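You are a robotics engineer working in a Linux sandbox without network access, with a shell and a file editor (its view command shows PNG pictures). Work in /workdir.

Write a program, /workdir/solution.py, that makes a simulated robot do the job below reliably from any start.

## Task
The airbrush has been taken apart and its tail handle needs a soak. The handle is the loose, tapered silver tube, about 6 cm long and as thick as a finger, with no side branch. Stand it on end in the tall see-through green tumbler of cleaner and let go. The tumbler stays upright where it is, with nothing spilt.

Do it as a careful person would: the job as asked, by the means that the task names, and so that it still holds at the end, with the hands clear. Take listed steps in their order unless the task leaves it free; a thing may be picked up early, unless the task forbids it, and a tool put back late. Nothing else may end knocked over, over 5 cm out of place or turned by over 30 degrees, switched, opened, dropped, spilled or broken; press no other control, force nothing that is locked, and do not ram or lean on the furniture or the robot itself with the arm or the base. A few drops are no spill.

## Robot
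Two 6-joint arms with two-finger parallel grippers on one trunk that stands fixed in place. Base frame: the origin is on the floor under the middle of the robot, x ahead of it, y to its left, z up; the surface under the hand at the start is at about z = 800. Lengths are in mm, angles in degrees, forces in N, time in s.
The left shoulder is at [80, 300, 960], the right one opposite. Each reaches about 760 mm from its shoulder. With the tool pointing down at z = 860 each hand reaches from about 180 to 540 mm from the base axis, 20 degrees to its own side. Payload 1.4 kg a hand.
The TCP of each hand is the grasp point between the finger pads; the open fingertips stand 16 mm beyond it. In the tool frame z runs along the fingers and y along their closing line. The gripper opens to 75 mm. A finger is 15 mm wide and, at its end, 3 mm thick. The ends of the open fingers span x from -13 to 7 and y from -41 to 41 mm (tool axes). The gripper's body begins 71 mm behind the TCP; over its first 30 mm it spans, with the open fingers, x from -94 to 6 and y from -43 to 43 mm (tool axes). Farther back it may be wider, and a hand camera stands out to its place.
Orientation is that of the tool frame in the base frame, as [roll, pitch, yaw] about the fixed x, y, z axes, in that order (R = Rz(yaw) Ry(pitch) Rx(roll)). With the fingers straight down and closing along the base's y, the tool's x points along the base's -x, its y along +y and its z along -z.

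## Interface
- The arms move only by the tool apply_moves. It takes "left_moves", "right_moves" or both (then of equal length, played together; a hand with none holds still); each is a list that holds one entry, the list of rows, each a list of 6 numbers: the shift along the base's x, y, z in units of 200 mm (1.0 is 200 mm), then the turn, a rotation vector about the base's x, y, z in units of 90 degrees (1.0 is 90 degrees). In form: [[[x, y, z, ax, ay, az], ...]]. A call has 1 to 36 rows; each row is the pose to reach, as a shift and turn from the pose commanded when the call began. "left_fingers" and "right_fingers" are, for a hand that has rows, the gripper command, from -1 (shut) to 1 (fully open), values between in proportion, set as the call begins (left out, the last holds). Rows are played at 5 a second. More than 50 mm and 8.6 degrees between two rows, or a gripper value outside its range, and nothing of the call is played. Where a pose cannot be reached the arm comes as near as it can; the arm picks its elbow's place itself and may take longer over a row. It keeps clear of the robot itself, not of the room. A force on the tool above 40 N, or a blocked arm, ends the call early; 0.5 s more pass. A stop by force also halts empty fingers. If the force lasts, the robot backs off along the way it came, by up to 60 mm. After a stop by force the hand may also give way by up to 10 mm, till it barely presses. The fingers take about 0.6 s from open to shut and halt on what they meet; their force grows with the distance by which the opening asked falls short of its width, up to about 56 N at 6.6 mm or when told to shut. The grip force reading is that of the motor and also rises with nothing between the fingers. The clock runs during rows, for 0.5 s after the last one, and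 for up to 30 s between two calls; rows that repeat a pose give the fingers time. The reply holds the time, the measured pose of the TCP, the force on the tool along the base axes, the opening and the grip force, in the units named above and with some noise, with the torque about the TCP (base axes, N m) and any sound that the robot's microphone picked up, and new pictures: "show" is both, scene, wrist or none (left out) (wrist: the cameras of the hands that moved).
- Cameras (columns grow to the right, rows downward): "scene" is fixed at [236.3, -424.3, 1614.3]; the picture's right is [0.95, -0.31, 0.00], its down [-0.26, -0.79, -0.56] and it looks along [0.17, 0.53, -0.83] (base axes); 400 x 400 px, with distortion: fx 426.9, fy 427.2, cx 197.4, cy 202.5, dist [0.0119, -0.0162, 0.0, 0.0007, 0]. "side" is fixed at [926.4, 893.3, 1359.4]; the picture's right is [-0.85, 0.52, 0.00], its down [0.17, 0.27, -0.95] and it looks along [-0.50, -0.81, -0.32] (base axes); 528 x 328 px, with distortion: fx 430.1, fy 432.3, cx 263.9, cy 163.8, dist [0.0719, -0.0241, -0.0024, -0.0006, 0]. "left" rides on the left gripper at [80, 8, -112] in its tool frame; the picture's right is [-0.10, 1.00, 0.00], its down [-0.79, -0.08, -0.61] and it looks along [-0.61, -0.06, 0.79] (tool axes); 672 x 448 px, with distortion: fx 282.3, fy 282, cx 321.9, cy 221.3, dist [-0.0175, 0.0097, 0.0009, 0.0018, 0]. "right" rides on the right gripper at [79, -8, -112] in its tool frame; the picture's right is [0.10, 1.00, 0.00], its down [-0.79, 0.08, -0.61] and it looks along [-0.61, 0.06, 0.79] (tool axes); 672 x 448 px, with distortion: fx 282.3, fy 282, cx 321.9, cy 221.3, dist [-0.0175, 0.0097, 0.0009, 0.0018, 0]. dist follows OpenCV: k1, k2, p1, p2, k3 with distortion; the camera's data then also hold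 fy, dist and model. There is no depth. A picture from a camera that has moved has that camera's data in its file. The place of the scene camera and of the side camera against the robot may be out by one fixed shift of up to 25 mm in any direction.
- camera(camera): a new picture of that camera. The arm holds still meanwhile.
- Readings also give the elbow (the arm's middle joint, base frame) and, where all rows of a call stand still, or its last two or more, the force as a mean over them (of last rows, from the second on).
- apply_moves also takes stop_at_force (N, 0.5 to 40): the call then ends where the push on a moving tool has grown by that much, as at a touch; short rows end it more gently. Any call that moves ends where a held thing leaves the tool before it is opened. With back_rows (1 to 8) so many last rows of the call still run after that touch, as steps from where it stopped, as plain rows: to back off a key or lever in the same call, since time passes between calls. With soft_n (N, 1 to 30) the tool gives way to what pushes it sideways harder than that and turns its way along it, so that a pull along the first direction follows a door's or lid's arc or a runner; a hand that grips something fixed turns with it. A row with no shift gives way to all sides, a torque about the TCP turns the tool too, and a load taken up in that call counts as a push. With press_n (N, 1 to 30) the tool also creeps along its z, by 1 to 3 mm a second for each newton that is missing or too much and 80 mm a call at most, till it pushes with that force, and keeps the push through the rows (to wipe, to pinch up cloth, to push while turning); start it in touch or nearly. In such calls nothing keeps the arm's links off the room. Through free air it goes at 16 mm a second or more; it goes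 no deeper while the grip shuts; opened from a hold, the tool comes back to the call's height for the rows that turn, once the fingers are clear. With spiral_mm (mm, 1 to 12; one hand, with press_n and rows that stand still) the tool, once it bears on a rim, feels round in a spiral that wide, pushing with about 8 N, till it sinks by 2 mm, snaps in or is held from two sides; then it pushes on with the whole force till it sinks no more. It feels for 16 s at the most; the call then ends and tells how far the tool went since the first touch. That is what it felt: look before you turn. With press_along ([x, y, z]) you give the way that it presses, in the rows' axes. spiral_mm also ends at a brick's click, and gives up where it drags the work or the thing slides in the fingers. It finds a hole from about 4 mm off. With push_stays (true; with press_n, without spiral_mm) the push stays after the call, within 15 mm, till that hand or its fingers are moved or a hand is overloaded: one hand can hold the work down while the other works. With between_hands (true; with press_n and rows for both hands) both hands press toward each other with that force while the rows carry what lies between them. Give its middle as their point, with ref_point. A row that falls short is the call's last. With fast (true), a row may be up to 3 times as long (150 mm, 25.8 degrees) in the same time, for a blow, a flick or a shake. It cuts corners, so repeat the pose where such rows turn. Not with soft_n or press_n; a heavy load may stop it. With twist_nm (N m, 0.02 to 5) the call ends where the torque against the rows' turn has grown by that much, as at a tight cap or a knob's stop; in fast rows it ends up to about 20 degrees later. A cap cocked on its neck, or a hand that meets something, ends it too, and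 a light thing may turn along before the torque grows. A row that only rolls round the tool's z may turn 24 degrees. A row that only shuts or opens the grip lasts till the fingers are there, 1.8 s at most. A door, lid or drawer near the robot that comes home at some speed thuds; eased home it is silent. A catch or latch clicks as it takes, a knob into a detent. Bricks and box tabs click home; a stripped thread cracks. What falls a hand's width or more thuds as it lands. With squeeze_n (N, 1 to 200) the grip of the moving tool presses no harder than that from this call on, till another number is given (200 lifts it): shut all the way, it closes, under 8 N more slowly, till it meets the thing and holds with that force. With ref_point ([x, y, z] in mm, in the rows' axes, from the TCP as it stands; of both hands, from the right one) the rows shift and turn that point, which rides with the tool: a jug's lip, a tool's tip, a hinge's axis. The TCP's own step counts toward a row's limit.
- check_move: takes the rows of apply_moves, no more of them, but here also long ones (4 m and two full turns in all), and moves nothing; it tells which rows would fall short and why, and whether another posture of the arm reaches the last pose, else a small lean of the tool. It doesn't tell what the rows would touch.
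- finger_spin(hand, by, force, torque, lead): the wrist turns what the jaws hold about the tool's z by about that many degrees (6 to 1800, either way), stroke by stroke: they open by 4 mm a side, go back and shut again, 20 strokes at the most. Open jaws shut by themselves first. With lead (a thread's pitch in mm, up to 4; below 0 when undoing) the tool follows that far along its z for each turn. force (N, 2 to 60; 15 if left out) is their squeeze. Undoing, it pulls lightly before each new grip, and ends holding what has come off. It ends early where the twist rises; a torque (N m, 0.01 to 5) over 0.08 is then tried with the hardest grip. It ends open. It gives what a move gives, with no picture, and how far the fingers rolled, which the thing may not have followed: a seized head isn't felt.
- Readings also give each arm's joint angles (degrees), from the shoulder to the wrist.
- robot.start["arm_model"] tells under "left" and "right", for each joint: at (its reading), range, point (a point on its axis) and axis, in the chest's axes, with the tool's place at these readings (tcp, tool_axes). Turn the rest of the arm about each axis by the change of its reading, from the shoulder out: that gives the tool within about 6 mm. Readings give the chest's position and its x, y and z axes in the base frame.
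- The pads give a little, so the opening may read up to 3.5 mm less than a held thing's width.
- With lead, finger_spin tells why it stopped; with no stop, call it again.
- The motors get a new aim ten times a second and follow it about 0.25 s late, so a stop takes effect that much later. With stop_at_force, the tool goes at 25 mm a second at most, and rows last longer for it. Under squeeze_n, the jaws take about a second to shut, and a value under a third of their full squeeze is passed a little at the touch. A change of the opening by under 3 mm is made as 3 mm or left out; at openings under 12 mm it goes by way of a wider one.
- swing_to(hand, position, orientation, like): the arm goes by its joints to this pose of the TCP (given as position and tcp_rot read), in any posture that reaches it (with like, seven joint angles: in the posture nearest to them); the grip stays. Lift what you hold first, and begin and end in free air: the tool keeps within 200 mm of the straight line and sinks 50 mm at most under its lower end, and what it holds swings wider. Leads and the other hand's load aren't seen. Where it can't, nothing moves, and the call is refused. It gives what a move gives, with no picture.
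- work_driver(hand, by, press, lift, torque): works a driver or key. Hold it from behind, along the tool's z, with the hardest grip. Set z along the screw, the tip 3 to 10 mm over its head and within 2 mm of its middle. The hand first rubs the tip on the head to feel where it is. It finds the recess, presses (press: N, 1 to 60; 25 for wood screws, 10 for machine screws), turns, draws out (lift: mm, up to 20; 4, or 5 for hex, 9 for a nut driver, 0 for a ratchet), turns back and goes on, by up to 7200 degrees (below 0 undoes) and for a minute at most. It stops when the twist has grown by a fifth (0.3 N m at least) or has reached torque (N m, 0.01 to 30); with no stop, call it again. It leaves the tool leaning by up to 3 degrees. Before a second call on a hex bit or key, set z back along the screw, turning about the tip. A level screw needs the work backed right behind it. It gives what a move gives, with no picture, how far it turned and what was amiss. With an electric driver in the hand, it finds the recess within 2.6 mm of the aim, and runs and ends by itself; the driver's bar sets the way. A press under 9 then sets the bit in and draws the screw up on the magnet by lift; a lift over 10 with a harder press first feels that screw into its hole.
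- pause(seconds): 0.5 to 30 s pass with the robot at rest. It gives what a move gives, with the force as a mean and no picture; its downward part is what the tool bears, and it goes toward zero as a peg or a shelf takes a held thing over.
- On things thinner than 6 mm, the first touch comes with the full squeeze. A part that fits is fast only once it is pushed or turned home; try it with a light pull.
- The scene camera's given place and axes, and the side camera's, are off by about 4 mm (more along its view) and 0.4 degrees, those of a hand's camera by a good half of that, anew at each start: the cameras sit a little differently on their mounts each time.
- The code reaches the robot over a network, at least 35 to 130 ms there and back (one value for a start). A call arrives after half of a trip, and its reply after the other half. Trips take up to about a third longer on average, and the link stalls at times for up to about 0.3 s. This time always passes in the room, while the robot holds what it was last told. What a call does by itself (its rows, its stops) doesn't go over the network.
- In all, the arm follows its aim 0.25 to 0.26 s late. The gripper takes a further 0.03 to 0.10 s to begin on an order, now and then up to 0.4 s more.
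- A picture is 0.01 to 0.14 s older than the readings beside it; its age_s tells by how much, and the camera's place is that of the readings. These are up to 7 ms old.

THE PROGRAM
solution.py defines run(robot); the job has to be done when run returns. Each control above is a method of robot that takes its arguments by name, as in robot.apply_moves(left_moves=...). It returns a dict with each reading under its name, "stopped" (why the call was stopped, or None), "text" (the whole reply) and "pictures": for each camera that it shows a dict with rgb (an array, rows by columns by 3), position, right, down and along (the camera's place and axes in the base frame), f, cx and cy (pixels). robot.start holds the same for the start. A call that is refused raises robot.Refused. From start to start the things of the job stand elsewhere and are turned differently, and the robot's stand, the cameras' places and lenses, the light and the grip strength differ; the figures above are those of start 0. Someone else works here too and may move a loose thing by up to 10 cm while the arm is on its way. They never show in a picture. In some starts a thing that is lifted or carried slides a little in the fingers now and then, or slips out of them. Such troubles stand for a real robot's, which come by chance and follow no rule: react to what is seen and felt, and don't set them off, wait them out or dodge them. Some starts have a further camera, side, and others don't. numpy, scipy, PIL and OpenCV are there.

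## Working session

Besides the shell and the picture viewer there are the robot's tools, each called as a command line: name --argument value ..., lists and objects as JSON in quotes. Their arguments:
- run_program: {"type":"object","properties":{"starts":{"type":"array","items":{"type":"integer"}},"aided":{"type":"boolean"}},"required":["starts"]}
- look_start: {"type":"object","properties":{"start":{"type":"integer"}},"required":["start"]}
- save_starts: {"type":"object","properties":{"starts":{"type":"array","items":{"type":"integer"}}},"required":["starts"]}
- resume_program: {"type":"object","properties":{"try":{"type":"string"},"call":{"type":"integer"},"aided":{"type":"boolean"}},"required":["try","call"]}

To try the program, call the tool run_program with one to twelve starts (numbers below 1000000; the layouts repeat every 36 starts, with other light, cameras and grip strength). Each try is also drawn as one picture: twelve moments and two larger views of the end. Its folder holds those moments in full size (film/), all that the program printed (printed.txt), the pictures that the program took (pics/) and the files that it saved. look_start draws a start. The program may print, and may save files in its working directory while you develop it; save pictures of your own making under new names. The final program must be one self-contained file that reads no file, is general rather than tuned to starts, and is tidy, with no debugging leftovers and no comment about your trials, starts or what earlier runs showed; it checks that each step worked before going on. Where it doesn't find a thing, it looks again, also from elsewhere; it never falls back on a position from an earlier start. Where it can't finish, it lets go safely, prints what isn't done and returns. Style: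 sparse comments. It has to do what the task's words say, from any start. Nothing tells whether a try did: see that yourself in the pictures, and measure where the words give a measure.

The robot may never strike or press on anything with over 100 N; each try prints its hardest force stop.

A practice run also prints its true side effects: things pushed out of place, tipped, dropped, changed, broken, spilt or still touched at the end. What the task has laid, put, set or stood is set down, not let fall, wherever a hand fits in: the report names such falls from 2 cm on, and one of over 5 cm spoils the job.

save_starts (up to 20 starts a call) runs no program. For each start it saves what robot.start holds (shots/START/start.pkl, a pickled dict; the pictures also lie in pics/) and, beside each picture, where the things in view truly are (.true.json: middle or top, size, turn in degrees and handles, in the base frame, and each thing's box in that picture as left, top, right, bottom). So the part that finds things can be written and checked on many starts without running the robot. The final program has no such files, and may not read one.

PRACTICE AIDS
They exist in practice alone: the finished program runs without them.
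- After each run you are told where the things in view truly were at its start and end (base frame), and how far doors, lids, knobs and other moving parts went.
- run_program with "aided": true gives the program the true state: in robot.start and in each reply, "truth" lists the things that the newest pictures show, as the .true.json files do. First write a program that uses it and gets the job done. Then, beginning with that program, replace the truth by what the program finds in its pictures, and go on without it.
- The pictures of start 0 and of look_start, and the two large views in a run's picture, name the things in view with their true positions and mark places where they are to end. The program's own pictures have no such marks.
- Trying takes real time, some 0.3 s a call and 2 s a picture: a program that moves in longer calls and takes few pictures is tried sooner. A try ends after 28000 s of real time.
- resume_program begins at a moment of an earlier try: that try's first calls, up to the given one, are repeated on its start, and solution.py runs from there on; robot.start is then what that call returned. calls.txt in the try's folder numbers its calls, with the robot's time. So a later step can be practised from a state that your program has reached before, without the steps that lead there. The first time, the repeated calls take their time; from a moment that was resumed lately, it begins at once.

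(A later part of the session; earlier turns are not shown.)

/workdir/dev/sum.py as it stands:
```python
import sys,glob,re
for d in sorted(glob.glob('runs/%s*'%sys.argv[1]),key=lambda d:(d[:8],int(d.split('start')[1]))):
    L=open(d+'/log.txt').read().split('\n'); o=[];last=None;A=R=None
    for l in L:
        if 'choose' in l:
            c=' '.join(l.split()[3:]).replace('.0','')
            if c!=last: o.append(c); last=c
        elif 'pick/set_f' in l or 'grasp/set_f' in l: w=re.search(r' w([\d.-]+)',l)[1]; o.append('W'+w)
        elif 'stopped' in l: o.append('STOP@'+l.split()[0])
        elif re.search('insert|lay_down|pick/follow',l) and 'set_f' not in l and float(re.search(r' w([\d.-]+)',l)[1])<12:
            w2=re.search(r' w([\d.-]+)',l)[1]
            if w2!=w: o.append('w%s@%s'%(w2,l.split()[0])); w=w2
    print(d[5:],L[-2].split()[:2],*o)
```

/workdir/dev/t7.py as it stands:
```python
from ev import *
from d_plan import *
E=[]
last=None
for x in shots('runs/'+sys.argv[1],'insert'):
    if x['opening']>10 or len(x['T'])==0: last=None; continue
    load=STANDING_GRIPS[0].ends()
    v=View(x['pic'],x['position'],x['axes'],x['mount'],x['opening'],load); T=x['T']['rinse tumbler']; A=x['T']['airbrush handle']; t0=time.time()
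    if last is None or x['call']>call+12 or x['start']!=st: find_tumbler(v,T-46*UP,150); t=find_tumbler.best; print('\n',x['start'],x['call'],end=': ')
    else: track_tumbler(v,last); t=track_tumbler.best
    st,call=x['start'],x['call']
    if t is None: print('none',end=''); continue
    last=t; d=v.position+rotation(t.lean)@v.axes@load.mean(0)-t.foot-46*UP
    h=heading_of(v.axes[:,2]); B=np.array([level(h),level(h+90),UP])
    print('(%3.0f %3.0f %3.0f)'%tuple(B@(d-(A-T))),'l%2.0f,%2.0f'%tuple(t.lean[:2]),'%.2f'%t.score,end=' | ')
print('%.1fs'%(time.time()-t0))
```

run_program --starts '[7,15,16,17,39,46,47,49]' --aided true

```text
start 7: the program ran to its end; ended at 96 s after 50 calls; force stops 0; side effects: none; picture: runs/013_start7/film.png
truly, at the start (base frame, mm): airbrush handle middle [530.0, -106.0, 805.0], turned 0.0 degrees; rinse tumbler middle [551.0, 131.0, 846.0], turned 70.0 degrees; air valve middle [736.0, 169.0, 806.0], turned 51.0 degrees; top drawer middle [518.0, -450.0, 537.0], slid to 0.0 (shut 0.0, open 315.0); chuck nut middle [764.0, 175.0, 804.0], turned 179.0 degrees; spring guide middle [756.0, 153.0, 805.0], turned 9.0 degrees; needle case middle [784.0, 245.0, 808.0], turned 69.0 degrees; airbrush body middle [756.0, 103.0, 808.0], turned 101.0 degrees; needle guide middle [779.0, 161.0, 803.0], turned -174.0 degrees; needle spring middle [792.0, 153.0, 803.0], turned 8.0 degrees; sculpting spatula middle [789.0, -127.0, 802.0], turned -84.0 degrees; wooden clay tool middle [774.0, -99.0, 805.0], turned -94.0 degrees; steel pick middle [781.0, -117.0, 803.0], turned -85.0 degrees; airbrush trigger middle [808.0, 182.0, 807.0], turned -90.0 degrees; blank toy head middle [730.0, -585.0, 914.0], turned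 -90.0 degrees; blank vinyl toy middle [730.0, -585.0, 855.0], turned -90.0 degrees
truly, at the end (base frame, mm): airbrush handle middle [556.0, 134.0, 835.0], turned 148.0 degrees; rinse tumbler middle [551.0, 131.0, 846.0], turned 70.0 degrees
truly, parts that move: top drawer slides from 0 (shut) to 315 (open) mm: 0 at the start, 0 to 0 on the way, 0 at the end; pliers handle turns from 0 (shut) to 28 (open) degrees: -0 at the start, -0 to -0 on the way, -0 at the end; turntable plate turns from 0 (shut) to 360 (open) degrees: 0 at the start, 0 to 0 on the way, 0 at the end

start 15: the program ran to its end; ended at 98 s after 53 calls; force stops 0; side effects: none; picture: runs/013_start15/film.png
truly, at the start (base frame, mm): airbrush handle middle [530.0, -106.0, 805.0], turned 0.0 degrees; rinse tumbler middle [508.0, -8.0, 846.0], turned -13.0 degrees; air valve middle [736.0, 169.0, 806.0], turned 51.0 degrees; needle case middle [784.0, 245.0, 808.0], turned 69.0 degrees; chuck nut middle [764.0, 175.0, 804.0], turned 179.0 degrees; spring guide middle [756.0, 153.0, 805.0], turned 9.0 degrees; top drawer middle [518.0, -450.0, 537.0], slid to 0.0 (shut 0.0, open 315.0); needle guide middle [779.0, 161.0, 803.0], turned -174.0 degrees; airbrush body middle [756.0, 103.0, 808.0], turned 101.0 degrees; needle spring middle [792.0, 153.0, 803.0], turned 8.0 degrees; sculpting spatula middle [789.0, -127.0, 802.0], turned -84.0 degrees; wooden clay tool middle [774.0, -99.0, 805.0], turned -94.0 degrees; airbrush trigger middle [808.0, 182.0, 807.0], turned -90.0 degrees; steel pick middle [781.0, -117.0, 803.0], turned -85.0 degrees; blank toy head middle [730.0, -585.0, 914.0], turned -90.0 degrees; blank vinyl toy middle [730.0, -585.0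, 855.0], turned -90.0 degrees
truly, at the end (base frame, mm): airbrush handle middle [513.0, -4.0, 835.0], turned 123.0 degrees; rinse tumbler middle [508.0, -8.0, 846.0], turned -13.0 degrees
truly, parts that move: top drawer slides from 0 (shut) to 315 (open) mm: 0 at the start, 0 to 0 on the way, 0 at the end; pliers handle turns from 0 (shut) to 28 (open) degrees: -0 at the start, -0 to -0 on the way, -0 at the end; turntable plate turns from 0 (shut) to 360 (open) degrees: 0 at the start, 0 to 0 on the way, 0 at the end

start 16: the program ran to its end; ended at 153 s after 73 calls; force stops 0; side effects: none; picture: runs/013_start16/film.png
truly, at the start (base frame, mm): airbrush handle middle [530.0, -106.0, 805.0], turned 0.0 degrees; rinse tumbler middle [611.0, -1.0, 846.0], turned 139.0 degrees; air valve middle [736.0, 169.0, 806.0], turned 51.0 degrees; needle case middle [784.0, 245.0, 808.0], turned 69.0 degrees; spring guide middle [756.0, 153.0, 805.0], turned 9.0 degrees; top drawer middle [518.0, -450.0, 537.0], slid to 0.0 (shut 0.0, open 315.0); airbrush body middle [756.0, 103.0, 808.0], turned 101.0 degrees; needle guide middle [779.0, 161.0, 803.0], turned -174.0 degrees; sculpting spatula middle [789.0, -127.0, 802.0], turned -84.0 degrees; airbrush trigger middle [808.0, 182.0, 807.0], turned -90.0 degrees; wooden clay tool middle [774.0, -99.0, 805.0], turned -94.0 degrees; steel pick middle [781.0, -117.0, 803.0], turned -85.0 degrees; blank toy head middle [730.0, -585.0, 914.0], turned -90.0 degrees; blank vinyl toy middle [730.0, -585.0, 855.0], turned -90.0 degrees; pliers handle middle [804.0, -148.0, 806.0], turned to -0.0 degrees (shut 0.0, open 28.0); pliers middle [797.0, -163.0, 805.0], turned -73.0 degrees
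truly, at the end (base frame, mm): airbrush handle middle [616.0, 2.0, 835.0], turned 122.0 degrees; rinse tumbler middle [611.0, -1.0, 846.0], turned 139.0 degrees
truly, parts that move: top drawer slides from 0 (shut) to 315 (open) mm: 0 at the start, 0 to 0 on the way, 0 at the end; pliers handle turns from 0 (shut) to 28 (open) degrees: -0 at the start, -0 to -0 on the way, -0 at the end; turntable plate turns from 0 (shut) to 360 (open) degrees: 0 at the start, 0 to 0 on the way, 0 at the end
Trying again: the tumbler is no longer where it stood.

start 17: the program ran to its end; ended at 89 s after 46 calls; force stops 0; side effects: none; picture: runs/013_start17/film.png
truly, at the start (base frame, mm): airbrush handle middle [530.0, -56.0, 805.0], turned 0.0 degrees; rinse tumbler middle [481.0, 168.0, 846.0], turned 98.0 degrees; air valve middle [736.0, 219.0, 806.0], turned 51.0 degrees; top drawer middle [518.0, -400.0, 537.0], slid to 0.0 (shut 0.0, open 315.0); spring guide middle [756.0, 203.0, 805.0], turned 9.0 degrees; needle case middle [784.0, 295.0, 808.0], turned 69.0 degrees; airbrush body middle [756.0, 153.0, 808.0], turned 101.0 degrees; needle guide middle [779.0, 211.0, 803.0], turned -174.0 degrees; blank toy head middle [730.0, -535.0, 914.0], turned -90.0 degrees; blank vinyl toy middle [730.0, -535.0, 855.0], turned -90.0 degrees; turntable plate middle [730.0, -535.0, 819.0], turned to 0.0 degrees (shut 0.0, open 360.0); painting turntable middle [730.0, -535.0, 807.0], turned -90.0 degrees; needle spring middle [792.0, 203.0, 803.0], turned 8.0 degrees; airbrush trigger middle [808.0, 232.0, 807.0], turned -90.0 degrees; nozzle head middle [803.0, 203.0, 804.0], turned -169.0 degrees; small plastic cup middle [767.0, 98.0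, 816.0], turned -90.0 degrees
truly, at the end (base frame, mm): airbrush handle middle [484.0, 172.0, 834.0], turned 146.0 degrees; rinse tumbler middle [481.0, 169.0, 846.0], turned 98.0 degrees; blank toy head middle [730.0, -535.0, 914.0], turned -90.0 degrees; blank vinyl toy middle [730.0, -535.0, 855.0], turned -90.0 degrees
truly, parts that move: top drawer slides from 0 (shut) to 315 (open) mm: 0 at the start, 0 to 0 on the way, 0 at the end; turntable plate turns from 0 (shut) to 360 (open) degrees: 0 at the start, 0 to 0 on the way, 0 at the end; pliers handle turns from 0 (shut) to 28 (open) degrees: -0 at the start, -0 to -0 on the way, -0 at the end

start 39: the program ran to its end; ended at 162 s after 80 calls; force stops 0; side effects: none; picture: runs/013_start39/film.png
truly, at the start (base frame, mm): airbrush handle middle [530.0, -106.0, 805.0], turned 0.0 degrees; rinse tumbler middle [588.0, -54.0, 846.0], turned -89.0 degrees; air valve middle [736.0, 169.0, 806.0], turned 51.0 degrees; needle case middle [784.0, 245.0, 808.0], turned 69.0 degrees; spring guide middle [756.0, 153.0, 805.0], turned 9.0 degrees; top drawer middle [518.0, -450.0, 537.0], slid to 0.0 (shut 0.0, open 315.0); needle guide middle [779.0, 161.0, 803.0], turned -174.0 degrees; airbrush body middle [756.0, 103.0, 808.0], turned 101.0 degrees; sculpting spatula middle [789.0, -127.0, 802.0], turned -84.0 degrees; wooden clay tool middle [774.0, -99.0, 805.0], turned -94.0 degrees; airbrush trigger middle [808.0, 182.0, 807.0], turned -90.0 degrees; steel pick middle [781.0, -117.0, 803.0], turned -85.0 degrees; blank toy head middle [730.0, -585.0, 914.0], turned -90.0 degrees; blank vinyl toy middle [730.0, -585.0, 855.0], turned -90.0 degrees; pliers handle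 middle [804.0, -148.0, 806.0], turned to -0.0 degrees (shut 0.0, open 28.0); pliers middle [797.0, -163.0, 805.0], turned -73.0 degrees
truly, at the end (base frame, mm): airbrush handle middle [593.0, -51.0, 835.0], turned 120.0 degrees; rinse tumbler middle [588.0, -54.0, 846.0], turned -89.0 degrees
truly, parts that move: top drawer slides from 0 (shut) to 315 (open) mm: 0 at the start, 0 to 0 on the way, 0 at the end; pliers handle turns from 0 (shut) to 28 (open) degrees: -0 at the start, -0 to -0 on the way, -0 at the end; turntable plate turns from 0 (shut) to 360 (open) degrees: 0 at the start, 0 to 0 on the way, 0 at the end
Trying again: the tumbler is no longer where it stood.

start 46: the program ran to its end; ended at 95 s after 47 calls; force stops 0; side effects: none; picture: runs/013_start46/film.png
truly, at the start (base frame, mm): airbrush handle middle [530.0, -6.0, 805.0], turned 0.0 degrees; rinse tumbler middle [415.0, 221.0, 846.0], turned 40.0 degrees; air valve middle [736.0, 269.0, 806.0], turned 51.0 degrees; spring guide middle [756.0, 253.0, 805.0], turned 9.0 degrees; top drawer middle [518.0, -350.0, 537.0], slid to 0.0 (shut 0.0, open 315.0); airbrush body middle [756.0, 203.0, 808.0], turned 101.0 degrees; blank toy head middle [730.0, -485.0, 914.0], turned -90.0 degrees; blank vinyl toy middle [730.0, -485.0, 855.0], turned -90.0 degrees; turntable plate middle [730.0, -485.0, 819.0], turned to 0.0 degrees (shut 0.0, open 360.0); needle guide middle [779.0, 261.0, 803.0], turned -174.0 degrees; needle case middle [784.0, 345.0, 808.0], turned 69.0 degrees; big cleaning brush middle [739.0, 70.0, 804.0], turned -4.0 degrees; small plastic cup middle [767.0, 148.0, 816.0], turned -90.0 degrees; needle spring middle [792.0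, 253.0, 803.0], turned 8.0 degrees; paper towel middle [775.0, 169.0, 803.0], its own corners [[650.0, 306.0, 800.0], [647.0, 52.0, 800.0], [899.0, 23.0, 800.0], [894.0, 290.0, 833.0]], 100% lying open; nozzle head middle [803.0, 253.0, 804.0], turned -169.0 degrees
truly, at the end (base frame, mm): airbrush handle middle [418.0, 224.0, 834.0], turned 161.0 degrees; rinse tumbler middle [415.0, 221.0, 846.0], turned 40.0 degrees; blank vinyl toy middle [730.0, -485.0, 855.0], turned -90.0 degrees; turntable plate middle [730.0, -485.0, 819.0], turned to 0.0 degrees (shut 0.0, open 360.0); painting turntable middle [730.0, -485.0, 807.0], turned -90.0 degrees
truly, parts that move: top drawer slides from 0 (shut) to 315 (open) mm: 0 at the start, 0 to 0 on the way, 0 at the end; turntable plate turns from 0 (shut) to 360 (open) degrees: 0 at the start, 0 to 0 on the way, 0 at the end; pliers handle turns from 0 (shut) to 28 (open) degrees: -0 at the start, -0 to -0 on the way, -0 at the end

start 47: the program ran to its end; ended at 277 s after 117 calls; force stops 0; side effects: none; picture: runs/013_start47/film.png
truly, at the start (base frame, mm): airbrush handle middle [480.0, -106.0, 805.0], turned 0.0 degrees; rinse tumbler middle [557.0, -30.0, 846.0], turned 64.0 degrees; air valve middle [686.0, 169.0, 806.0], turned 51.0 degrees; needle case middle [734.0, 245.0, 808.0], turned 69.0 degrees; needle guide middle [729.0, 161.0, 803.0], turned -174.0 degrees; airbrush body middle [706.0, 103.0, 808.0], turned 101.0 degrees; sculpting spatula middle [739.0, -127.0, 802.0], turned -84.0 degrees; wooden clay tool middle [724.0, -99.0, 805.0], turned -94.0 degrees; steel pick middle [731.0, -117.0, 803.0], turned -85.0 degrees; pliers handle middle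 [754.0, -148.0, 806.0], turned to -0.0 degrees (shut 0.0, open 28.0); pliers middle [747.0, -163.0, 805.0], turned -73.0 degrees; blank toy head middle [680.0, -585.0, 914.0], turned -90.0 degrees; blank vinyl toy middle [680.0, -585.0, 855.0], turned -90.0 degrees; turntable plate middle [680.0, -585.0, 819.0], turned to 0.0 degrees (shut 0.0, open 360.0); painting turntable middle [680.0, -585.0, 807.0], turned -90.0 degrees; paper towel middle [725.0, 69.0, 803.0], its own corners [[600.0, 206.0, 800.0], [597.0, -48.0, 800.0], [849.0, -77.0, 800.0], [844.0, 190.0, 833.0]], 100% lying open
truly, at the end (base frame, mm): airbrush handle middle [485.0, -98.0, 805.0], turned 1.0 degrees; rinse tumbler middle [557.0, -30.0, 846.0], turned 64.0 degrees; blank toy head middle [680.0, -585.0, 914.0], turned -90.0 degrees; blank vinyl toy middle [680.0, -585.0, 855.0], turned -90.0 degrees; turntable plate middle [680.0, -585.0, 819.0], turned to 0.0 degrees (shut 0.0, open 360.0); painting turntable middle [680.0, -585.0, 807.0], turned -90.0 degrees; air valve middle [686.0, 169.0, 806.0], turned 51.0 degrees
truly, parts that move: pliers handle turns from 0 (shut) to 28 (open) degrees: -0 at the start, -0 to -0 on the way, -0 at the end; turntable plate turns from 0 (shut) to 360 (open) degrees: 0 at the start, 0 to 0 on the way, 0 at the end
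Trying again: the tumbler is no longer where it stood.
Trying again: the handle is no longer where it lay.
Trying again: the handle is no longer where it lay.
Trying again: the handle is no longer where it lay.
Trying again: the handle is no longer where it lay.
Trying again: the tumbler is no longer where it stood.

start 49: the program ran to its end; ended at 94 s after 48 calls; force stops 0; side effects: none; picture: runs/013_start49/film.png
truly, at the start (base frame, mm): airbrush handle middle [480.0, -6.0, 805.0], turned 0.0 degrees; rinse tumbler middle [478.0, 159.0, 846.0], turned 91.0 degrees; air valve middle [686.0, 269.0, 806.0], turned 51.0 degrees; airbrush body middle [706.0, 203.0, 808.0], turned 101.0 degrees; blank toy head middle [680.0, -485.0, 914.0], turned -90.0 degrees; blank vinyl toy middle [680.0, -485.0, 855.0], turned -90.0 degrees; turntable plate middle [680.0, -485.0, 819.0], turned to 0.0 degrees (shut 0.0, open 360.0); needle case middle [734.0, 345.0, 808.0], turned 69.0 degrees; small plastic cup middle [717.0, 148.0, 816.0], turned -90.0 degrees; big cleaning brush middle [689.0, 70.0, 804.0], turned -4.0 degrees; paper towel middle [725.0, 169.0, 803.0], its own corners [[600.0, 306.0, 800.0], [597.0, 52.0, 800.0], [849.0, 23.0, 800.0], [844.0, 290.0, 833.0]], 100% lying open; small cleaning brush middle [674.0, 83.0, 803.0], turned -51.0 degrees; airbrush needle middle [770.0, 219.0, 801.0], turned 4.0 degrees; blue paintbrush middle [739.0, 64.0, 803.0], turned -58.0 degrees; pliers middle [747.0, -63.0, 805.0], turned -73.0 degrees; sculpting spatula middle [739.0, -27.0, 802.0], turned -84.0 degrees
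truly, at the end (base frame, mm): airbrush handle middle [482.0, 163.0, 835.0], turned 133.0 degrees; rinse tumbler middle [478.0, 159.0, 846.0], turned 91.0 degrees; blank toy head middle [680.0, -485.0, 914.0], turned -90.0 degrees; blank vinyl toy middle [680.0, -485.0, 855.0], turned -90.0 degrees; turntable plate middle [680.0, -485.0, 819.0], turned to 0.0 degrees (shut 0.0, open 360.0); painting turntable middle [680.0, -485.0, 807.0], turned -90.0 degrees; air valve middle [686.0, 269.0, 806.0], turned 51.0 degrees; needle case middle [734.0, 345.0, 808.0], turned 69.0 degrees; airbrush body middle [706.0, 203.0, 808.0], turned 101.0 degrees
truly, parts that move: turntable plate turns from 0 (shut) to 360 (open) degrees: 0 at the start, 0 to 0 on the way, 0 at the end; pliers handle turns from 0 (shut) to 28 (open) degrees: -0 at the start, -0 to -0 on the way, -0 at the end
```

```bash
cd /workdir && python3 dev/sum.py 013; sed -i "s/np.linalg.norm(A-T)>135 and x\['call'\]>call+3/x['call']>call+12/" dev/t7.py; python3 dev/t7.py '013*'
```

```text
013_start7 ['50', '95.8'] right [13 0 28 0] W8.1 w7.9@16
013_start15 ['53', '98.0'] right [13 0 28 0] W8.4
013_start16 ['73', '152.8'] right [13 0 28 0] W8.4 w8.1@22 W8.4 w8.1@45
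013_start17 ['46', '89.1'] right [13 0 28 0] W8.2
013_start39 ['80', '161.7'] right [13 0 28 0] W8.1 w8.0@23 w7.9@27 W8.1
013_start46 ['47', '94.7'] right [13 6 28 0] right [13 0 28 0] W8.2
013_start47 ['117', '276.5'] right [13 0 28 0] W8.1 W8.1
013_start49 ['48', '93.5'] right [13 0 28 0] W8.4

 15 26: ( -1   8  -2) l-3, 2 0.69 | (  1   7  -2) l-4, 1 0.66 | (  3  -1  -3) l-4, 1 0.56 | (  5  -0  -4) l-4, 1 0.48 | (  5   1  -5) l-6, 3 0.51 | (  2  -0  -1) l-4, 1 0.54 | (  2  -1  -2) l-4, 1 0.53 | (  1   0  -0) l-4, 1 0.63 | 
 16 20: (  2  -1  -0) l 0,-0 0.39 | 
 16 46: (  1  -2  -1) l 0,-0 0.58 | (  1  -0   0) l 0, 0 0.53 | (  2   1  -2) l 0, 1 0.42 | (  2   0  -0) l 0, 2 0.52 | (  0   1  -0) l 0, 1 0.66 | (  1   1   0) l 0, 1 0.69 | 
 17 21: (  2   3  -3) l-4, 1 0.75 | (  4   2  -3) l-4, 1 0.75 | (  5  -0  -3) l-4, 0 0.60 | (  4  -0  -3) l-4, 0 0.69 | (  2   0  -0) l-4, 0 0.62 | (  0  -0   0) l-4, 0 0.70 | 
 39 22: ( -4  -4   4) l 0, 2 0.33 | 
 39 58: ( -3  -4   4) l 0, 2 0.45 | ( -3  -2   4) l 0, 2 0.39 | ( -1   0   1) l-1, 3 0.40 | (  0  -0   0) l-1, 3 0.35 | (  1   1  -1) l-1, 4 0.53 | ( -0   0   1) l-0, 3 0.58 | (  1   1   0) l-1, 4 0.70 | 
 46 24: (  2   3  -0) l-4, 3 0.74 | (  3   2  -1) l-4, 3 0.74 | (  3  -0  -2) l-5, 2 0.67 | (  3   0  -2) l-5, 2 0.63 | (  2  -0  -0) l-5, 2 0.70 | (  1   0  -0) l-5, 2 0.69 | (  0   0   1) l-5, 2 0.68 | 
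 47 20: (-12   9   3) l-3,-2 0.44 | 
 47 101: (-11   7  -0) l-3,-2 0.47 | ( -6   5  -0) l-4,-3 0.50 | (  2  -1  -4) l-5,-2 0.35 | 
 49 21: (  3  -7   1) l 1, 2 0.63 | (  5  -3  -3) l 2, 4 0.79 | (  1   0  -4) l 2, 4 0.52 | (  2   1  -4) l 2, 4 0.43 | (  1   1  -3) l 2, 4 0.61 | (  2   0  -2) l 1, 5 0.63 | ( -0  -0  -2) l 2, 4 0.65 | 
 7 19: (  2   6   1) l-4, 5 0.64 | (  2   4  -0) l-5, 5 0.71 | (  2   0  -0) l-5, 4 0.51 | (  2  -0  -1) l-5, 4 0.57 | (  2   1  -1) l-6, 4 0.64 | (  1   0   1) l-5, 4 0.67 | (  1   0   1) l-6, 4 0.68 | 0.3s
```

```bash
cd /workdir && wc -l src/*.py dev/*.py && cat src/a_geom.py src/b_vision.py
```

```text
  111 src/a_geom.py
  361 src/b_vision.py
  123 src/c_arm.py
  103 src/d_plan.py
  212 src/e_job.py
   36 dev/base.py
   12 dev/build.py
   26 dev/cam.py
   34 dev/ev.py
   23 dev/fit.py
   61 dev/hooks.py
   40 dev/kin.py
   18 dev/lag.py
   12 dev/list.py
   16 dev/m1.py
   22 dev/m2.py
   12 dev/mont.py
   16 dev/reach.py
   20 dev/reach2.py
    8 dev/show.py
   13 dev/sum.py
   14 dev/t1.py
   14 dev/t2.py
   19 dev/t3.py
    9 dev/t4.py
   10 dev/t5.py
   12 dev/t6.py
   16 dev/t7.py
   24 dev/x1.py
   21 dev/x2.py
   17 dev/x3.py
   73 dev/x4.py
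   30 dev/x5.py
   13 dev/x6.py
   24 dev/x7.py
    8 dev/x8.py
 1583 total
"""Stand the airbrush's tail handle on end in the green tumbler.

The handle is pinched at its thin end by a tilted hand, turned upright and lowered as far as
the fingers fit. Fine moves are steered by the hand's own camera. Units: mm and degrees.
"""
import math
from dataclasses import dataclass

import cv2
import numpy as np
from scipy import ndimage
from scipy.optimize import least_squares
from scipy.spatial.transform import Rotation

UP = np.array([0.0, 0.0, 1.0])
BENCH = 800.0

HANDLE_LENGTH = 62.0
HANDLE_PROFILE = ([0, 3, 10, 20, 30, 45, 57, 57.5, 62], [1.8, 2.7, 3.8, 4.8, 5.3, 5.8, 5.8, 4.5, 4.5])
HANDLE_AXIS_HEIGHT = 5.0
TUMBLER_HEIGHT = 92.0
TUMBLER_FOOT = 17.5
TUMBLER_RIM = 24.5


def unit(v):
    return np.asarray(v, float) / np.linalg.norm(v)


def level(heading):
    return np.array([math.cos(math.radians(heading)), math.sin(math.radians(heading)), 0.0])


def heading_of(v):
    return math.degrees(math.atan2(v[1], v[0]))


def wrap(angle):
    return (angle + 180) % 360 - 180


def rotation(vector):
    return Rotation.from_rotvec(vector, degrees=True).as_matrix()


def turn_between(a, b):
    return Rotation.from_matrix(b @ a.T).as_rotvec(degrees=True)


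def attitude(heading, tilt):
    """Tool axes with the camera side toward heading and the fingers leaning that way by tilt."""
    c, s = math.cos(math.radians(tilt)), math.sin(math.radians(tilt))
    h = level(heading)
    return np.column_stack([c * h + s * UP, level(heading - 90), s * h - c * UP])


class Linkage:
    """The arm as a turning plane with three hinges in it, then the wrist's yaw and roll."""

    def __init__(self, start, side):
        model = start["arm_model"][side]
        used = [i for i, axis in enumerate(model["axis"]) if any(axis)]
        chest, axes = np.array(start["chest position"]), np.array(start["chest axes"])
        point = np.array(model["point"])[used] @ axes + chest
        axis = np.array(model["axis"])[used] @ axes
        tcp = np.array(model["tcp"]) @ axes + chest
        tool = (np.array(model["tool_axes"]) @ axes).T
        wrist = point[5] + axis[5] * ((point[4] - point[5]) @ axis[5])
        self.origin = np.array([*point[0, :2], point[1, 2]])
        self.offset = np.linalg.norm(point[1] - self.origin)
        self.links = np.linalg.norm(np.diff([*point[1:4], wrist], axis=0), axis=1)
        self.wrist = tool.T @ (wrist - tcp)
        angles = self.angles(tcp, tool)
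        hinge = level(angles[0] + 90)
        own = [UP, hinge, hinge, hinge, np.cross(hinge, tool[:, 2]), tool[:, 2]]
        sense = np.sign(np.sum(axis * own, axis=1))
        room = np.array(model["range"])[used] - np.array(model["at"])[used, None]
        self.low, self.high = np.sort(angles[:, None] + sense[:, None] * room).T
        self.low[2] = 8  # the elbow stays bent

    def angles(self, position, axes):
        """Joint angles for a pose; the arm points at one that is too far away."""
        x, y, z = position + axes @ self.wrist - self.origin
        base = math.atan2(y, x)
        out = axes[0] * math.cos(base) + axes[1] * math.sin(base)
        across = axes[1] * math.cos(base) - axes[0] * math.sin(base)
        pitch = math.atan2(out[2], axes[2, 2]) % math.tau
        a, b, c = self.links
        r, z = math.hypot(x, y) - self.offset - c * math.sin(pitch), z - c * math.cos(pitch)
        bend = (r * r + z * z - a * a - b * b) / (2 * a * b)
        elbow = math.acos(max(-1.0, min(1.0, bend)))
        shoulder = math.atan2(r, z) - math.atan2(b * math.sin(elbow), a + b * bend)
        yaw = -math.asin(max(-1.0, min(1.0, across[2])))
        return np.degrees([base, shoulder, elbow, pitch - shoulder - elbow, yaw,
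                           math.atan2(across[0], across[1])])

    def pose(self, angles):
        out = level(angles[0])
        pitches = np.radians(np.cumsum(angles[1:4]))
        wrist = (self.origin + out * (self.offset + self.links @ np.sin(pitches))
                 + UP * (self.links @ np.cos(pitches)))
        axes = (attitude(angles[0] + 180, math.degrees(pitches[2]) - 180)
                @ rotation([angles[4], 0, 0]) @ rotation([0, 0, angles[5]]))
        return wrist - axes @ self.wrist, axes

    def margin(self, position, axes):
        angles = self.angles(position, axes)
        return np.minimum(angles - self.low, self.high - angles).min()

    def reaches(self, position, axes, margin=3.0):
        return self.margin(position, axes) >= margin
from a_geom import *  # STRIP


RIM_INSET = 0.4
FINGERTIP = np.array([7.0, 0.0, 16.0])


def finger_edges(opening, z):
    """The outer front and outer back edge of the +y finger at these z, in the tool frame."""
    y = opening / 2 + np.interp(z, [-50, -11, 16], [23.3, 7.0, 2.2])
    back = np.interp(z, [-53, -45, -30, 16], [-96, -70, -47, -5])
    return np.column_stack([np.full(len(z), FINGERTIP[0]), y, z]), np.column_stack([back, y, z])


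def box(x, y, z):
    return np.stack(np.meshgrid(x, y, z), -1).reshape(-1, 3).astype(float)


def sample(image, pixels, outside=np.nan):
    flat = np.nan_to_num(pixels, nan=-99).reshape(len(pixels), -1, 2).astype(np.float32)
    values = cv2.remap(image, flat, None, cv2.INTER_LINEAR, borderValue=outside)
    return values.reshape(pixels.shape[:-1])


def ramp(values, zero, one):
    return np.clip((values - zero) / (one - zero), 0, 1)


class View:
    """A hand camera's picture as colour maps relative to the bench wood; NaN where the hand hides it."""

    def __init__(self, picture, position, axes, mount, opening, load=None):
        self.position, self.axes = position, axes
        self.eye_in_tool, self.camera_in_tool = mount
        self.focal = np.array([picture["f"], picture.get("fy", picture["f"])])
        self.centre = np.array([picture["cx"], picture["cy"]])
        self.distortion = picture.get("dist", np.zeros(5))
        rgb = picture["rgb"].astype(np.float32) + 4
        red, green, blue = cv2.split(cv2.GaussianBlur(rgb, (0, 0), 0.7))
        wood = (green > 0.5 * red) & (green < 0.85 * red) & (blue < 0.52 * red) & (red > 80)
        if wood.sum() < 2000:
            wood[:] = True
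        red, green, blue = (c / np.median(c[wood]) for c in (red, green, blue))
        self.unmasked = red
        hidden = self.hand_mask(opening, load)
        self.bright, self.green, self.grey = (
            np.where(hidden, np.float32(np.nan), m) for m in (red, np.log(green / red), np.log(blue / red)))

    @property
    def eye(self):
        return self.position + self.axes @ self.eye_in_tool

    def to_tool(self, points):
        return (points - self.position) @ self.axes

    def project_tool(self, points):
        local = (points - self.eye_in_tool) @ self.camera_in_tool
        depth = np.where(local[..., 2] > 0.35 * np.linalg.norm(local, axis=-1), local[..., 2], np.nan)
        x, y = local[..., 0] / depth, local[..., 1] / depth
        k1, k2, p1, p2, k3 = self.distortion
        r = x * x + y * y
        gain = 1 + r * (k1 + r * (k2 + r * k3)) + 2 * (p1 * y + p2 * x)
        return np.stack([x * gain + p2 * r, y * gain + p1 * r], -1) * self.focal + self.centre

    def project(self, points):
        return self.project_tool(self.to_tool(points))

    def hand_mask(self, opening, load):
        parts = [box([-60, 8], [-48, 48], [-60, -85]), box([-60, -8], [-42, 42], [-80, -125])]
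        for z in ([16, -11], [-11, -30], [-30, -50], [-50, -72]):
            outer = np.vstack(finger_edges(opening, z))
            finger = np.vstack([outer, outer * [1, 0, 1] + [0, opening / 2, 0]])
            parts += [finger, finger * [1, -1, 1]]
        if load is not None:
            parts.append(np.vstack([end + box([-3, 3], [-8, 8], [-3, 3]) for end in load]))
        mask = np.zeros(self.unmasked.shape, np.uint8)
        for part in parts:
            cv2.fillConvexPoly(mask, cv2.convexHull(np.rint(self.project_tool(part)).astype(np.int32)), 1)
        return cv2.dilate(mask, cv2.getStructuringElement(cv2.MORPH_ELLIPSE, (7, 7))) > 0


def curve_normals(curve):
    tangent = np.gradient(curve, axis=0)
    return tangent[:, ::-1] * [1, -1] / np.linalg.norm(tangent, axis=1, keepdims=True)


def dark_edge(image, pixels, normals):
    """Strength of a step from dark to bright along the normals."""
    inner, near, far, outer = (sample(image, pixels + d * normals) for d in (-3, -1, 1, 3))
    return (far - near) / (0.25 + 0.5 * np.maximum(inner, outer))


def snap(outline, evidence, spread, reaches, start):
    """Fit parameters, zero at first, so that outline(parameters) lies on the edges of a picture.

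    Returns them, and for each curve of the outline the share of it that found an edge.
    """
    values = np.array(start, float)
    for reach in reaches:
        curves = outline(values)
        pixels, normals = np.vstack(curves), np.vstack([curve_normals(c) for c in curves])
        slopes = np.nan_to_num(np.column_stack([
            np.sum((np.vstack(outline(values + step)) - pixels) * normals, 1) / 0.1
            for step in np.eye(len(values)) * 0.1]))
        offsets = np.arange(-reach, reach + 0.1, 0.25)
        strength = evidence(pixels[:, None] + offsets[:, None] * normals[:, None], normals[:, None])
        seen = np.isfinite(strength[:, len(offsets) // 2])
        strength = np.nan_to_num(strength)
        peaks = strength >= ndimage.maximum_filter1d(strength, 9, axis=1)
        peaks[:, [0, -1]] = False
        votes = peaks * ramp(strength, 0.04, 0.2)
        change = np.zeros(len(values))
        for sigma in np.geomspace(reach / 2, 0.8, 25):
            miss = offsets - (slopes @ change)[:, None]
            weights = votes * np.exp(-0.5 * (miss / sigma) ** 2)
            weights /= weights.sum(1, keepdims=True) + 0.2
            found = weights.sum(1)
            prior = 6 * sigma ** 2 / np.square(spread)
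            change = np.linalg.solve(slopes.T @ (found[:, None] * slopes) + np.diag(prior),
                                     slopes.T @ (weights @ offsets) - prior * values)
        values = values + change
    cuts = np.cumsum([len(c) for c in curves])[:-1]
    snap.debug = (pixels, normals, (weights * miss).sum(1) / (found + 1e-9), found, cuts)  # STRIP
    support = [f.sum() / max(s.sum(), 0.5 * len(s)) for f, s in zip(np.split(found, cuts), np.split(seen, cuts))]
    return values, np.array(support)


def locate_camera(view, opening):
    """The camera's place on the hand, from where the open fingers appear."""
    front, back = finger_edges(opening, np.linspace(14, -44, 40))
    back = back[6:30]
    back[:, 1] = opening / 2 + np.linspace(0, 2, len(back))
    tip = FINGERTIP + np.outer(opening / 2 + np.linspace(1.0, 1.6, 10), [0, 1, 0])
    curves = [front, back[::-1], tip]
    curves += [c[::-1] * [1, -1, 1] for c in curves]
    shift, support = snap(lambda shift: [view.project_tool(c - shift) for c in curves],
                          lambda pixels, normals: dark_edge(view.unmasked, pixels, normals) - 0.1,
                          [8, 8, 8], (24, 10, 4), [0, 0, 0])
    locate_camera.support = support  # STRIP
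    return view.eye_in_tool + shift if np.median(support) > 0.5 else None


@dataclass
class Tumbler:
    foot: np.ndarray
    lean: np.ndarray  # the turn from the hand's read attitude to its true one
    score: float = 0.0


def tumbler_candidates(view, centre, radius, count):
    """Places on the bench where a dark green shape of the tumbler's size stands out."""
    tinted = cv2.GaussianBlur(ramp(view.green, 0.1, 0.4) * ramp(view.bright, 0.9, 0.6), (0, 0), 1)
    steps = np.linspace(-radius, radius, min(int(radius / 1.5), 170))
    feet = box(centre[0] + steps, centre[1] + steps, BENCH)
    across = np.cross(UP, feet - view.eye)
    across /= np.linalg.norm(across, axis=1, keepdims=True) + 1e-9

    def mean_at(heights, shares, beyond, unseen):
        height, share, _ = box(heights, shares, 0).T
        side = share * (np.interp(height, [0, TUMBLER_HEIGHT], [TUMBLER_FOOT, TUMBLER_RIM]) + beyond)
        points = feet[:, None] + height[:, None] * UP + side[:, None] * across[:, None]
        return np.nan_to_num(sample(tinted, view.project(points)), nan=unseen).mean(1)

    heights = np.linspace(3, 88, 7)
    front = feet + np.cross(UP, across) * (TUMBLER_FOOT + 10)
    around = [mean_at(heights, -1, 5, 0.3), mean_at(heights, 1, 5, 0.3)]
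    score = (mean_at(heights, [-0.8, -0.4, 0, 0.4, 0.8], 0, 0.3) - np.max(around, 0)
             - 0.2 * np.nan_to_num(sample(tinted, view.project(front[:, None]))[:, 0]))
    grid = score.reshape(len(steps), -1)
    best = np.flatnonzero((grid == ndimage.maximum_filter(grid, 9)) & (grid > 0.2))
    return feet[best[np.argsort(-score[best])][:count]]


def fit_tumbler(view, guess, pivot, spread):
    """Fit walls, foot and rim, with the hand free to lean about the pivot."""
    def placed(values):
        lever = pivot - view.position
        return Tumbler(guess.foot + values[:3] + np.cross(np.radians([*values[3:], 0]), lever),
                       guess.lean + [*values[3:], 0])

    def outline(values):
        tumbler = placed(values)
        axes = rotation(tumbler.lean) @ view.axes
        base = tumbler.foot - view.position
        eye = axes @ view.eye_in_tool - base
        flare = (TUMBLER_RIM - TUMBLER_FOOT) / TUMBLER_HEIGHT
        limb = math.acos(min(0.9, (TUMBLER_FOOT + flare * eye[2]) / math.hypot(*eye[:2])))

        def curve(angle, height, inset=0.0):
            angle, height = np.broadcast_arrays(angle + math.atan2(eye[1], eye[0]), height)
            radius = TUMBLER_FOOT + flare * height - inset
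            points = base + np.column_stack([radius * np.cos(angle), radius * np.sin(angle), height])
            return view.project_tool(points @ axes)

        heights = np.linspace(4, TUMBLER_HEIGHT - 4, 40)
        return [curve(-limb, heights), curve(limb, heights[::-1]), curve(np.linspace(limb, -limb, 20), 0.0),
                curve(np.linspace(0, math.tau, 80, endpoint=False), TUMBLER_HEIGHT - 0.5, RIM_INSET)]

    ray = guess.foot + TUMBLER_HEIGHT * UP - view.eye
    gap = max(2.0, 1.5 * view.focal[0] / np.linalg.norm(ray))
    rim_maps = [np.log(view.bright), np.log(view.bright) + view.grey]

    def evidence(pixels, normals):
        (wall, rim), (off_wall, off_rim) = np.split(pixels, [100]), np.split(normals, [100])
        inner, outer = (sample(view.green, wall + d * off_wall) for d in (-1, 1))
        step = dark_edge(view.bright, wall, off_wall) + 0.5 * (inner - outer)
        inner, line, outer = (np.array([sample(m, rim + d * off_rim) for m in rim_maps]) for d in (-gap, 0, gap))
        ridge = np.maximum(line - np.maximum(inner, outer), 0).sum(0) * ramp(line[1], 0.95, 0.7)
        # Against white paper the pale rim is an edge rather than a line.
        on_white = dark_edge(view.bright, rim + 0.25 * gap * off_rim, off_rim) * ramp(outer[1], 0.6, 0.8)
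        return np.vstack([step, ridge + np.maximum(on_white, 0)])

    def attempt(start):
        values, support = snap(outline, evidence, spread, (6 * gap, 5, 3), start)
        attempt.debug[tuple(values)] = snap.debug, support  # STRIP
        return min(support @ [0.2, 0.2, 0.1, 0.5], 1.6 * support[3]) - 0.003 * np.sum((values / spread) ** 2), values

    attempt.debug = {}  # STRIP
    hops = [np.r_[a * ray + b * UP, 0, 0] for a in (-0.07, 0, 0.07) for b in (-7, 0, 7)]
    score, values = -1, np.zeros(5)
    for _ in range(3):
        last = score
        score, values = max([(score, values), *(attempt(values + hop) for hop in hops)], key=lambda fit: fit[0])
        if score < max(last + 0.02, 0.2):
            break
    tumbler = placed(values)
    tumbler.score = score
    tumbler.debug = attempt.debug[tuple(values)]  # STRIP
    return tumbler


def find_tumbler(view, centre, radius):
    wrist = view.position - 200 * view.axes[:, 2]
    find_tumbler.best = None  # STRIP
    for foot in tumbler_candidates(view, centre, radius, 3):
        fit = fit_tumbler(view, Tumbler(foot, np.zeros(3)), wrist, [60, 60, 9, 4, 4])
        find_tumbler.best = fit if fit.score > getattr(find_tumbler.best, 'score', -1) else find_tumbler.best  # STRIP
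        if fit.score > 0.45:
            return fit
    return None


def track_tumbler(view, known):
    fit = fit_tumbler(view, known, known.foot + TUMBLER_HEIGHT * UP, [8, 8, 8, 1.5, 1.5])
    track_tumbler.best = fit  # STRIP
    return fit if fit.score > 0.35 else None


@dataclass
class Handle:
    middle: np.ndarray
    heading: float  # from the thin end to the thick one
    promise: float = 0.0
    fits: bool = False
    tapers: bool = False

    def point(self, along):
        return self.middle + (along - HANDLE_LENGTH / 2) * level(self.heading)


def running_median(image, size):
    """Median filter for values within 2 of zero; gaps count as bare wood."""
    levels = np.clip(np.nan_to_num(image) * 64 + 128.5, 0, 255).astype(np.uint8)
    return (cv2.medianBlur(levels, size).astype(np.float32) - 128) / 64


class Plan:
    """The bench as seen from above, with what looks like metal on wood or on paper picked out."""

    def __init__(self, view, centre, radius, step):
        self.step, self.corner = step, centre - [radius, radius, 0]
        x, y = np.meshgrid(*[np.arange(0, 2 * radius, step)] * 2)
        points = self.corner + np.stack([x, y, 0 * x], -1)
        pixels = view.project(points)
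        pixels[np.linalg.norm(points - view.eye, axis=-1) > 2.1 * (view.eye[2] - centre[2])] = np.nan
        self.grey, self.light = sample(view.grey, pixels), np.log(sample(view.bright, pixels))
        size = int(20 / step) * 2 + 1
        ground, ground_light = running_median(self.grey, size), running_median(self.light, size)
        paper = ramp(ground, 0.4, 0.55) * ramp(ground_light, -0.5, -0.3)
        self.metal = np.clip((1 - paper) * (self.grey - ground) + paper * 0.6 * (ground_light - self.light),
                             -0.05, 0.6).astype(np.float32)

    def strip(self, image, middle, heading, along, across):
        points = middle + along[..., None] * level(heading) + across[..., None] * level(heading + 90)
        return sample(image, (points - self.corner)[..., :2] / self.step)


def bar_candidates(plan, count):
    """Places and headings where a metal bar of the handle's size lies by itself."""
    metal = np.nan_to_num(np.minimum(plan.metal, 0.4), nan=0.05)
    metal = cv2.resize(metal, None, fx=plan.step / 2, fy=plan.step / 2, interpolation=cv2.INTER_AREA)
    x, y = np.meshgrid(*[np.arange(-52, 53, 2)] * 2)
    headings = np.arange(0, 180, 7.5)
    scores = []
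    for heading in headings:
        c, s, _ = level(heading)

        def mean_in(along, length, across, width):
            kernel = (ramp(abs(c * x + s * y - along), length / 2 + 1, length / 2 - 1)
                      * ramp(abs(c * y - s * x - across), width / 2 + 1, width / 2 - 1))
            return cv2.filter2D(metal, -1, kernel / kernel.sum())

        inside = [mean_in(a, 12, 0, 5) for a in (-18, -6, 6, 18)]
        around = [mean_in(a, 24, b, 6) for a in (-22, 0, 22) for b in (-12, 12)]
        around += [mean_in(a, 10, 0, 6) for a in (-44, 44)]
        scores.append((np.mean(inside, 0) + np.min(inside, 0)) / 2 - np.max(around, 0))
    score, turn = np.max(scores, 0), np.argmax(scores, 0)
    rows, columns = np.nonzero((score == ndimage.maximum_filter(score, 21)) & (score > 0.03))
    order = np.argsort(-score[rows, columns])[:count]
    bar_candidates.debug = score[rows, columns][order]  # STRIP
    return [(plan.corner + [2 * c, 2 * r, 0], headings[turn[r, c]]) for r, c in zip(rows[order], columns[order])]


def fit_handle(view, plan, middle, heading):
    """Fit the tapered shape both ways round; its apparent size tells how far away it lies."""
    along, across = np.meshgrid(np.arange(-46, 46.1, 0.7), np.arange(-13, 13.1, 0.7))
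    metal = plan.strip(plan.metal, middle, heading, along, across)
    light = plan.strip(plan.light, middle, heading, along, across)
    seen = np.isfinite(metal)
    blur = 0.5 + 1.3 * np.linalg.norm(middle - view.eye) / view.focal[0]

    def shape(values, way):
        c, s, _ = level(values[2])
        u, v = along[seen] - values[0], across[seen] - values[1]
        u, v = way * (c * u + s * v) / values[3] + HANDLE_LENGTH / 2, (c * v - s * u) / values[3]
        radius = np.interp(u, *HANDLE_PROFILE)
        return (ramp(abs(v), 0.9 * radius + blur, 0.5 * radius - blur)
                * ramp(abs(u - HANDLE_LENGTH / 2), HANDLE_LENGTH / 2 + blur, HANDLE_LENGTH / 2 - blur))

    def misfit(values, way):
        shine = shape(values, way)[:, None] * np.vander(along[seen] / 30, 3)
        shine = np.vstack([shine, [[6, 0, 0], [0, 6, 0]]])
        wanted = np.r_[metal[seen], 0, 0]
        return np.r_[shine @ np.linalg.lstsq(shine, wanted, rcond=None)[0] - wanted, 4 * (values[3] - 1)]

    fits = {way: least_squares(misfit, [0, 0, 0, 1], x_scale=[1, 1, 2, 0.03], args=(way,), max_nfev=25)
            for way in (1, -1)}
    way = min(fits, key=lambda w: fits[w].cost)
    shift, side, turn, size = fits[way].x
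    explained = 1 - 2 * fits[way].cost / np.sum(metal[seen] ** 2)
    body = shape(fits[way].x, way) > 0.3
    gloss = np.std(light[seen][body]) if body.any() else 0.0
    whole = body.sum() * 0.7 ** 2 / (size ** 2 * 530)
    taper = fits[-way].cost / fits[way].cost
    beside = np.meshgrid(np.arange(-50, 51, 2.0), np.r_[-30:-11:2, 12:31:2])
    alone = np.mean(np.nan_to_num(ramp(abs(plan.strip(plan.grey, middle, heading, *beside)), 0.3, 0.15), nan=0.7))
    promise = explained * ramp(gloss, 0.03, 0.08) * ramp(abs(size - 1), 0.5, 0.2) * min(whole, 1) * alone
    matches = explained > 0.84 and gloss > 0.09 and abs(size - 1) < 0.15 and whole > 0.85
    middle = middle + shift * level(heading) + side * level(heading + 90)
    handle = Handle(view.eye + (middle - view.eye) / np.clip(size, 0.9, 1.1), wrap(heading + turn + 90 - 90 * way),
                    promise, matches, taper > 1.25)
    handle.debug = 'ex%.2f gl%.2f sz%.2f tp%.2f wh%.2f al%.2f' % (explained, gloss, size, taper, whole, alone)  # STRIP
    return handle


def find_handles(view, centre, radius):
    """What looks like the handle lying on the bench, the likeliest first."""
    plan = Plan(view, centre, radius, max(0.5, radius / 320))
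    fits = [fit_handle(view, plan, *bar) for bar in bar_candidates(plan, 2 + int(radius / 50))]
    find_handles.all = fits  # STRIP
    return sorted((h for h in fits if h.fits or h.promise > 0.4), key=lambda h: -h.promise)
```

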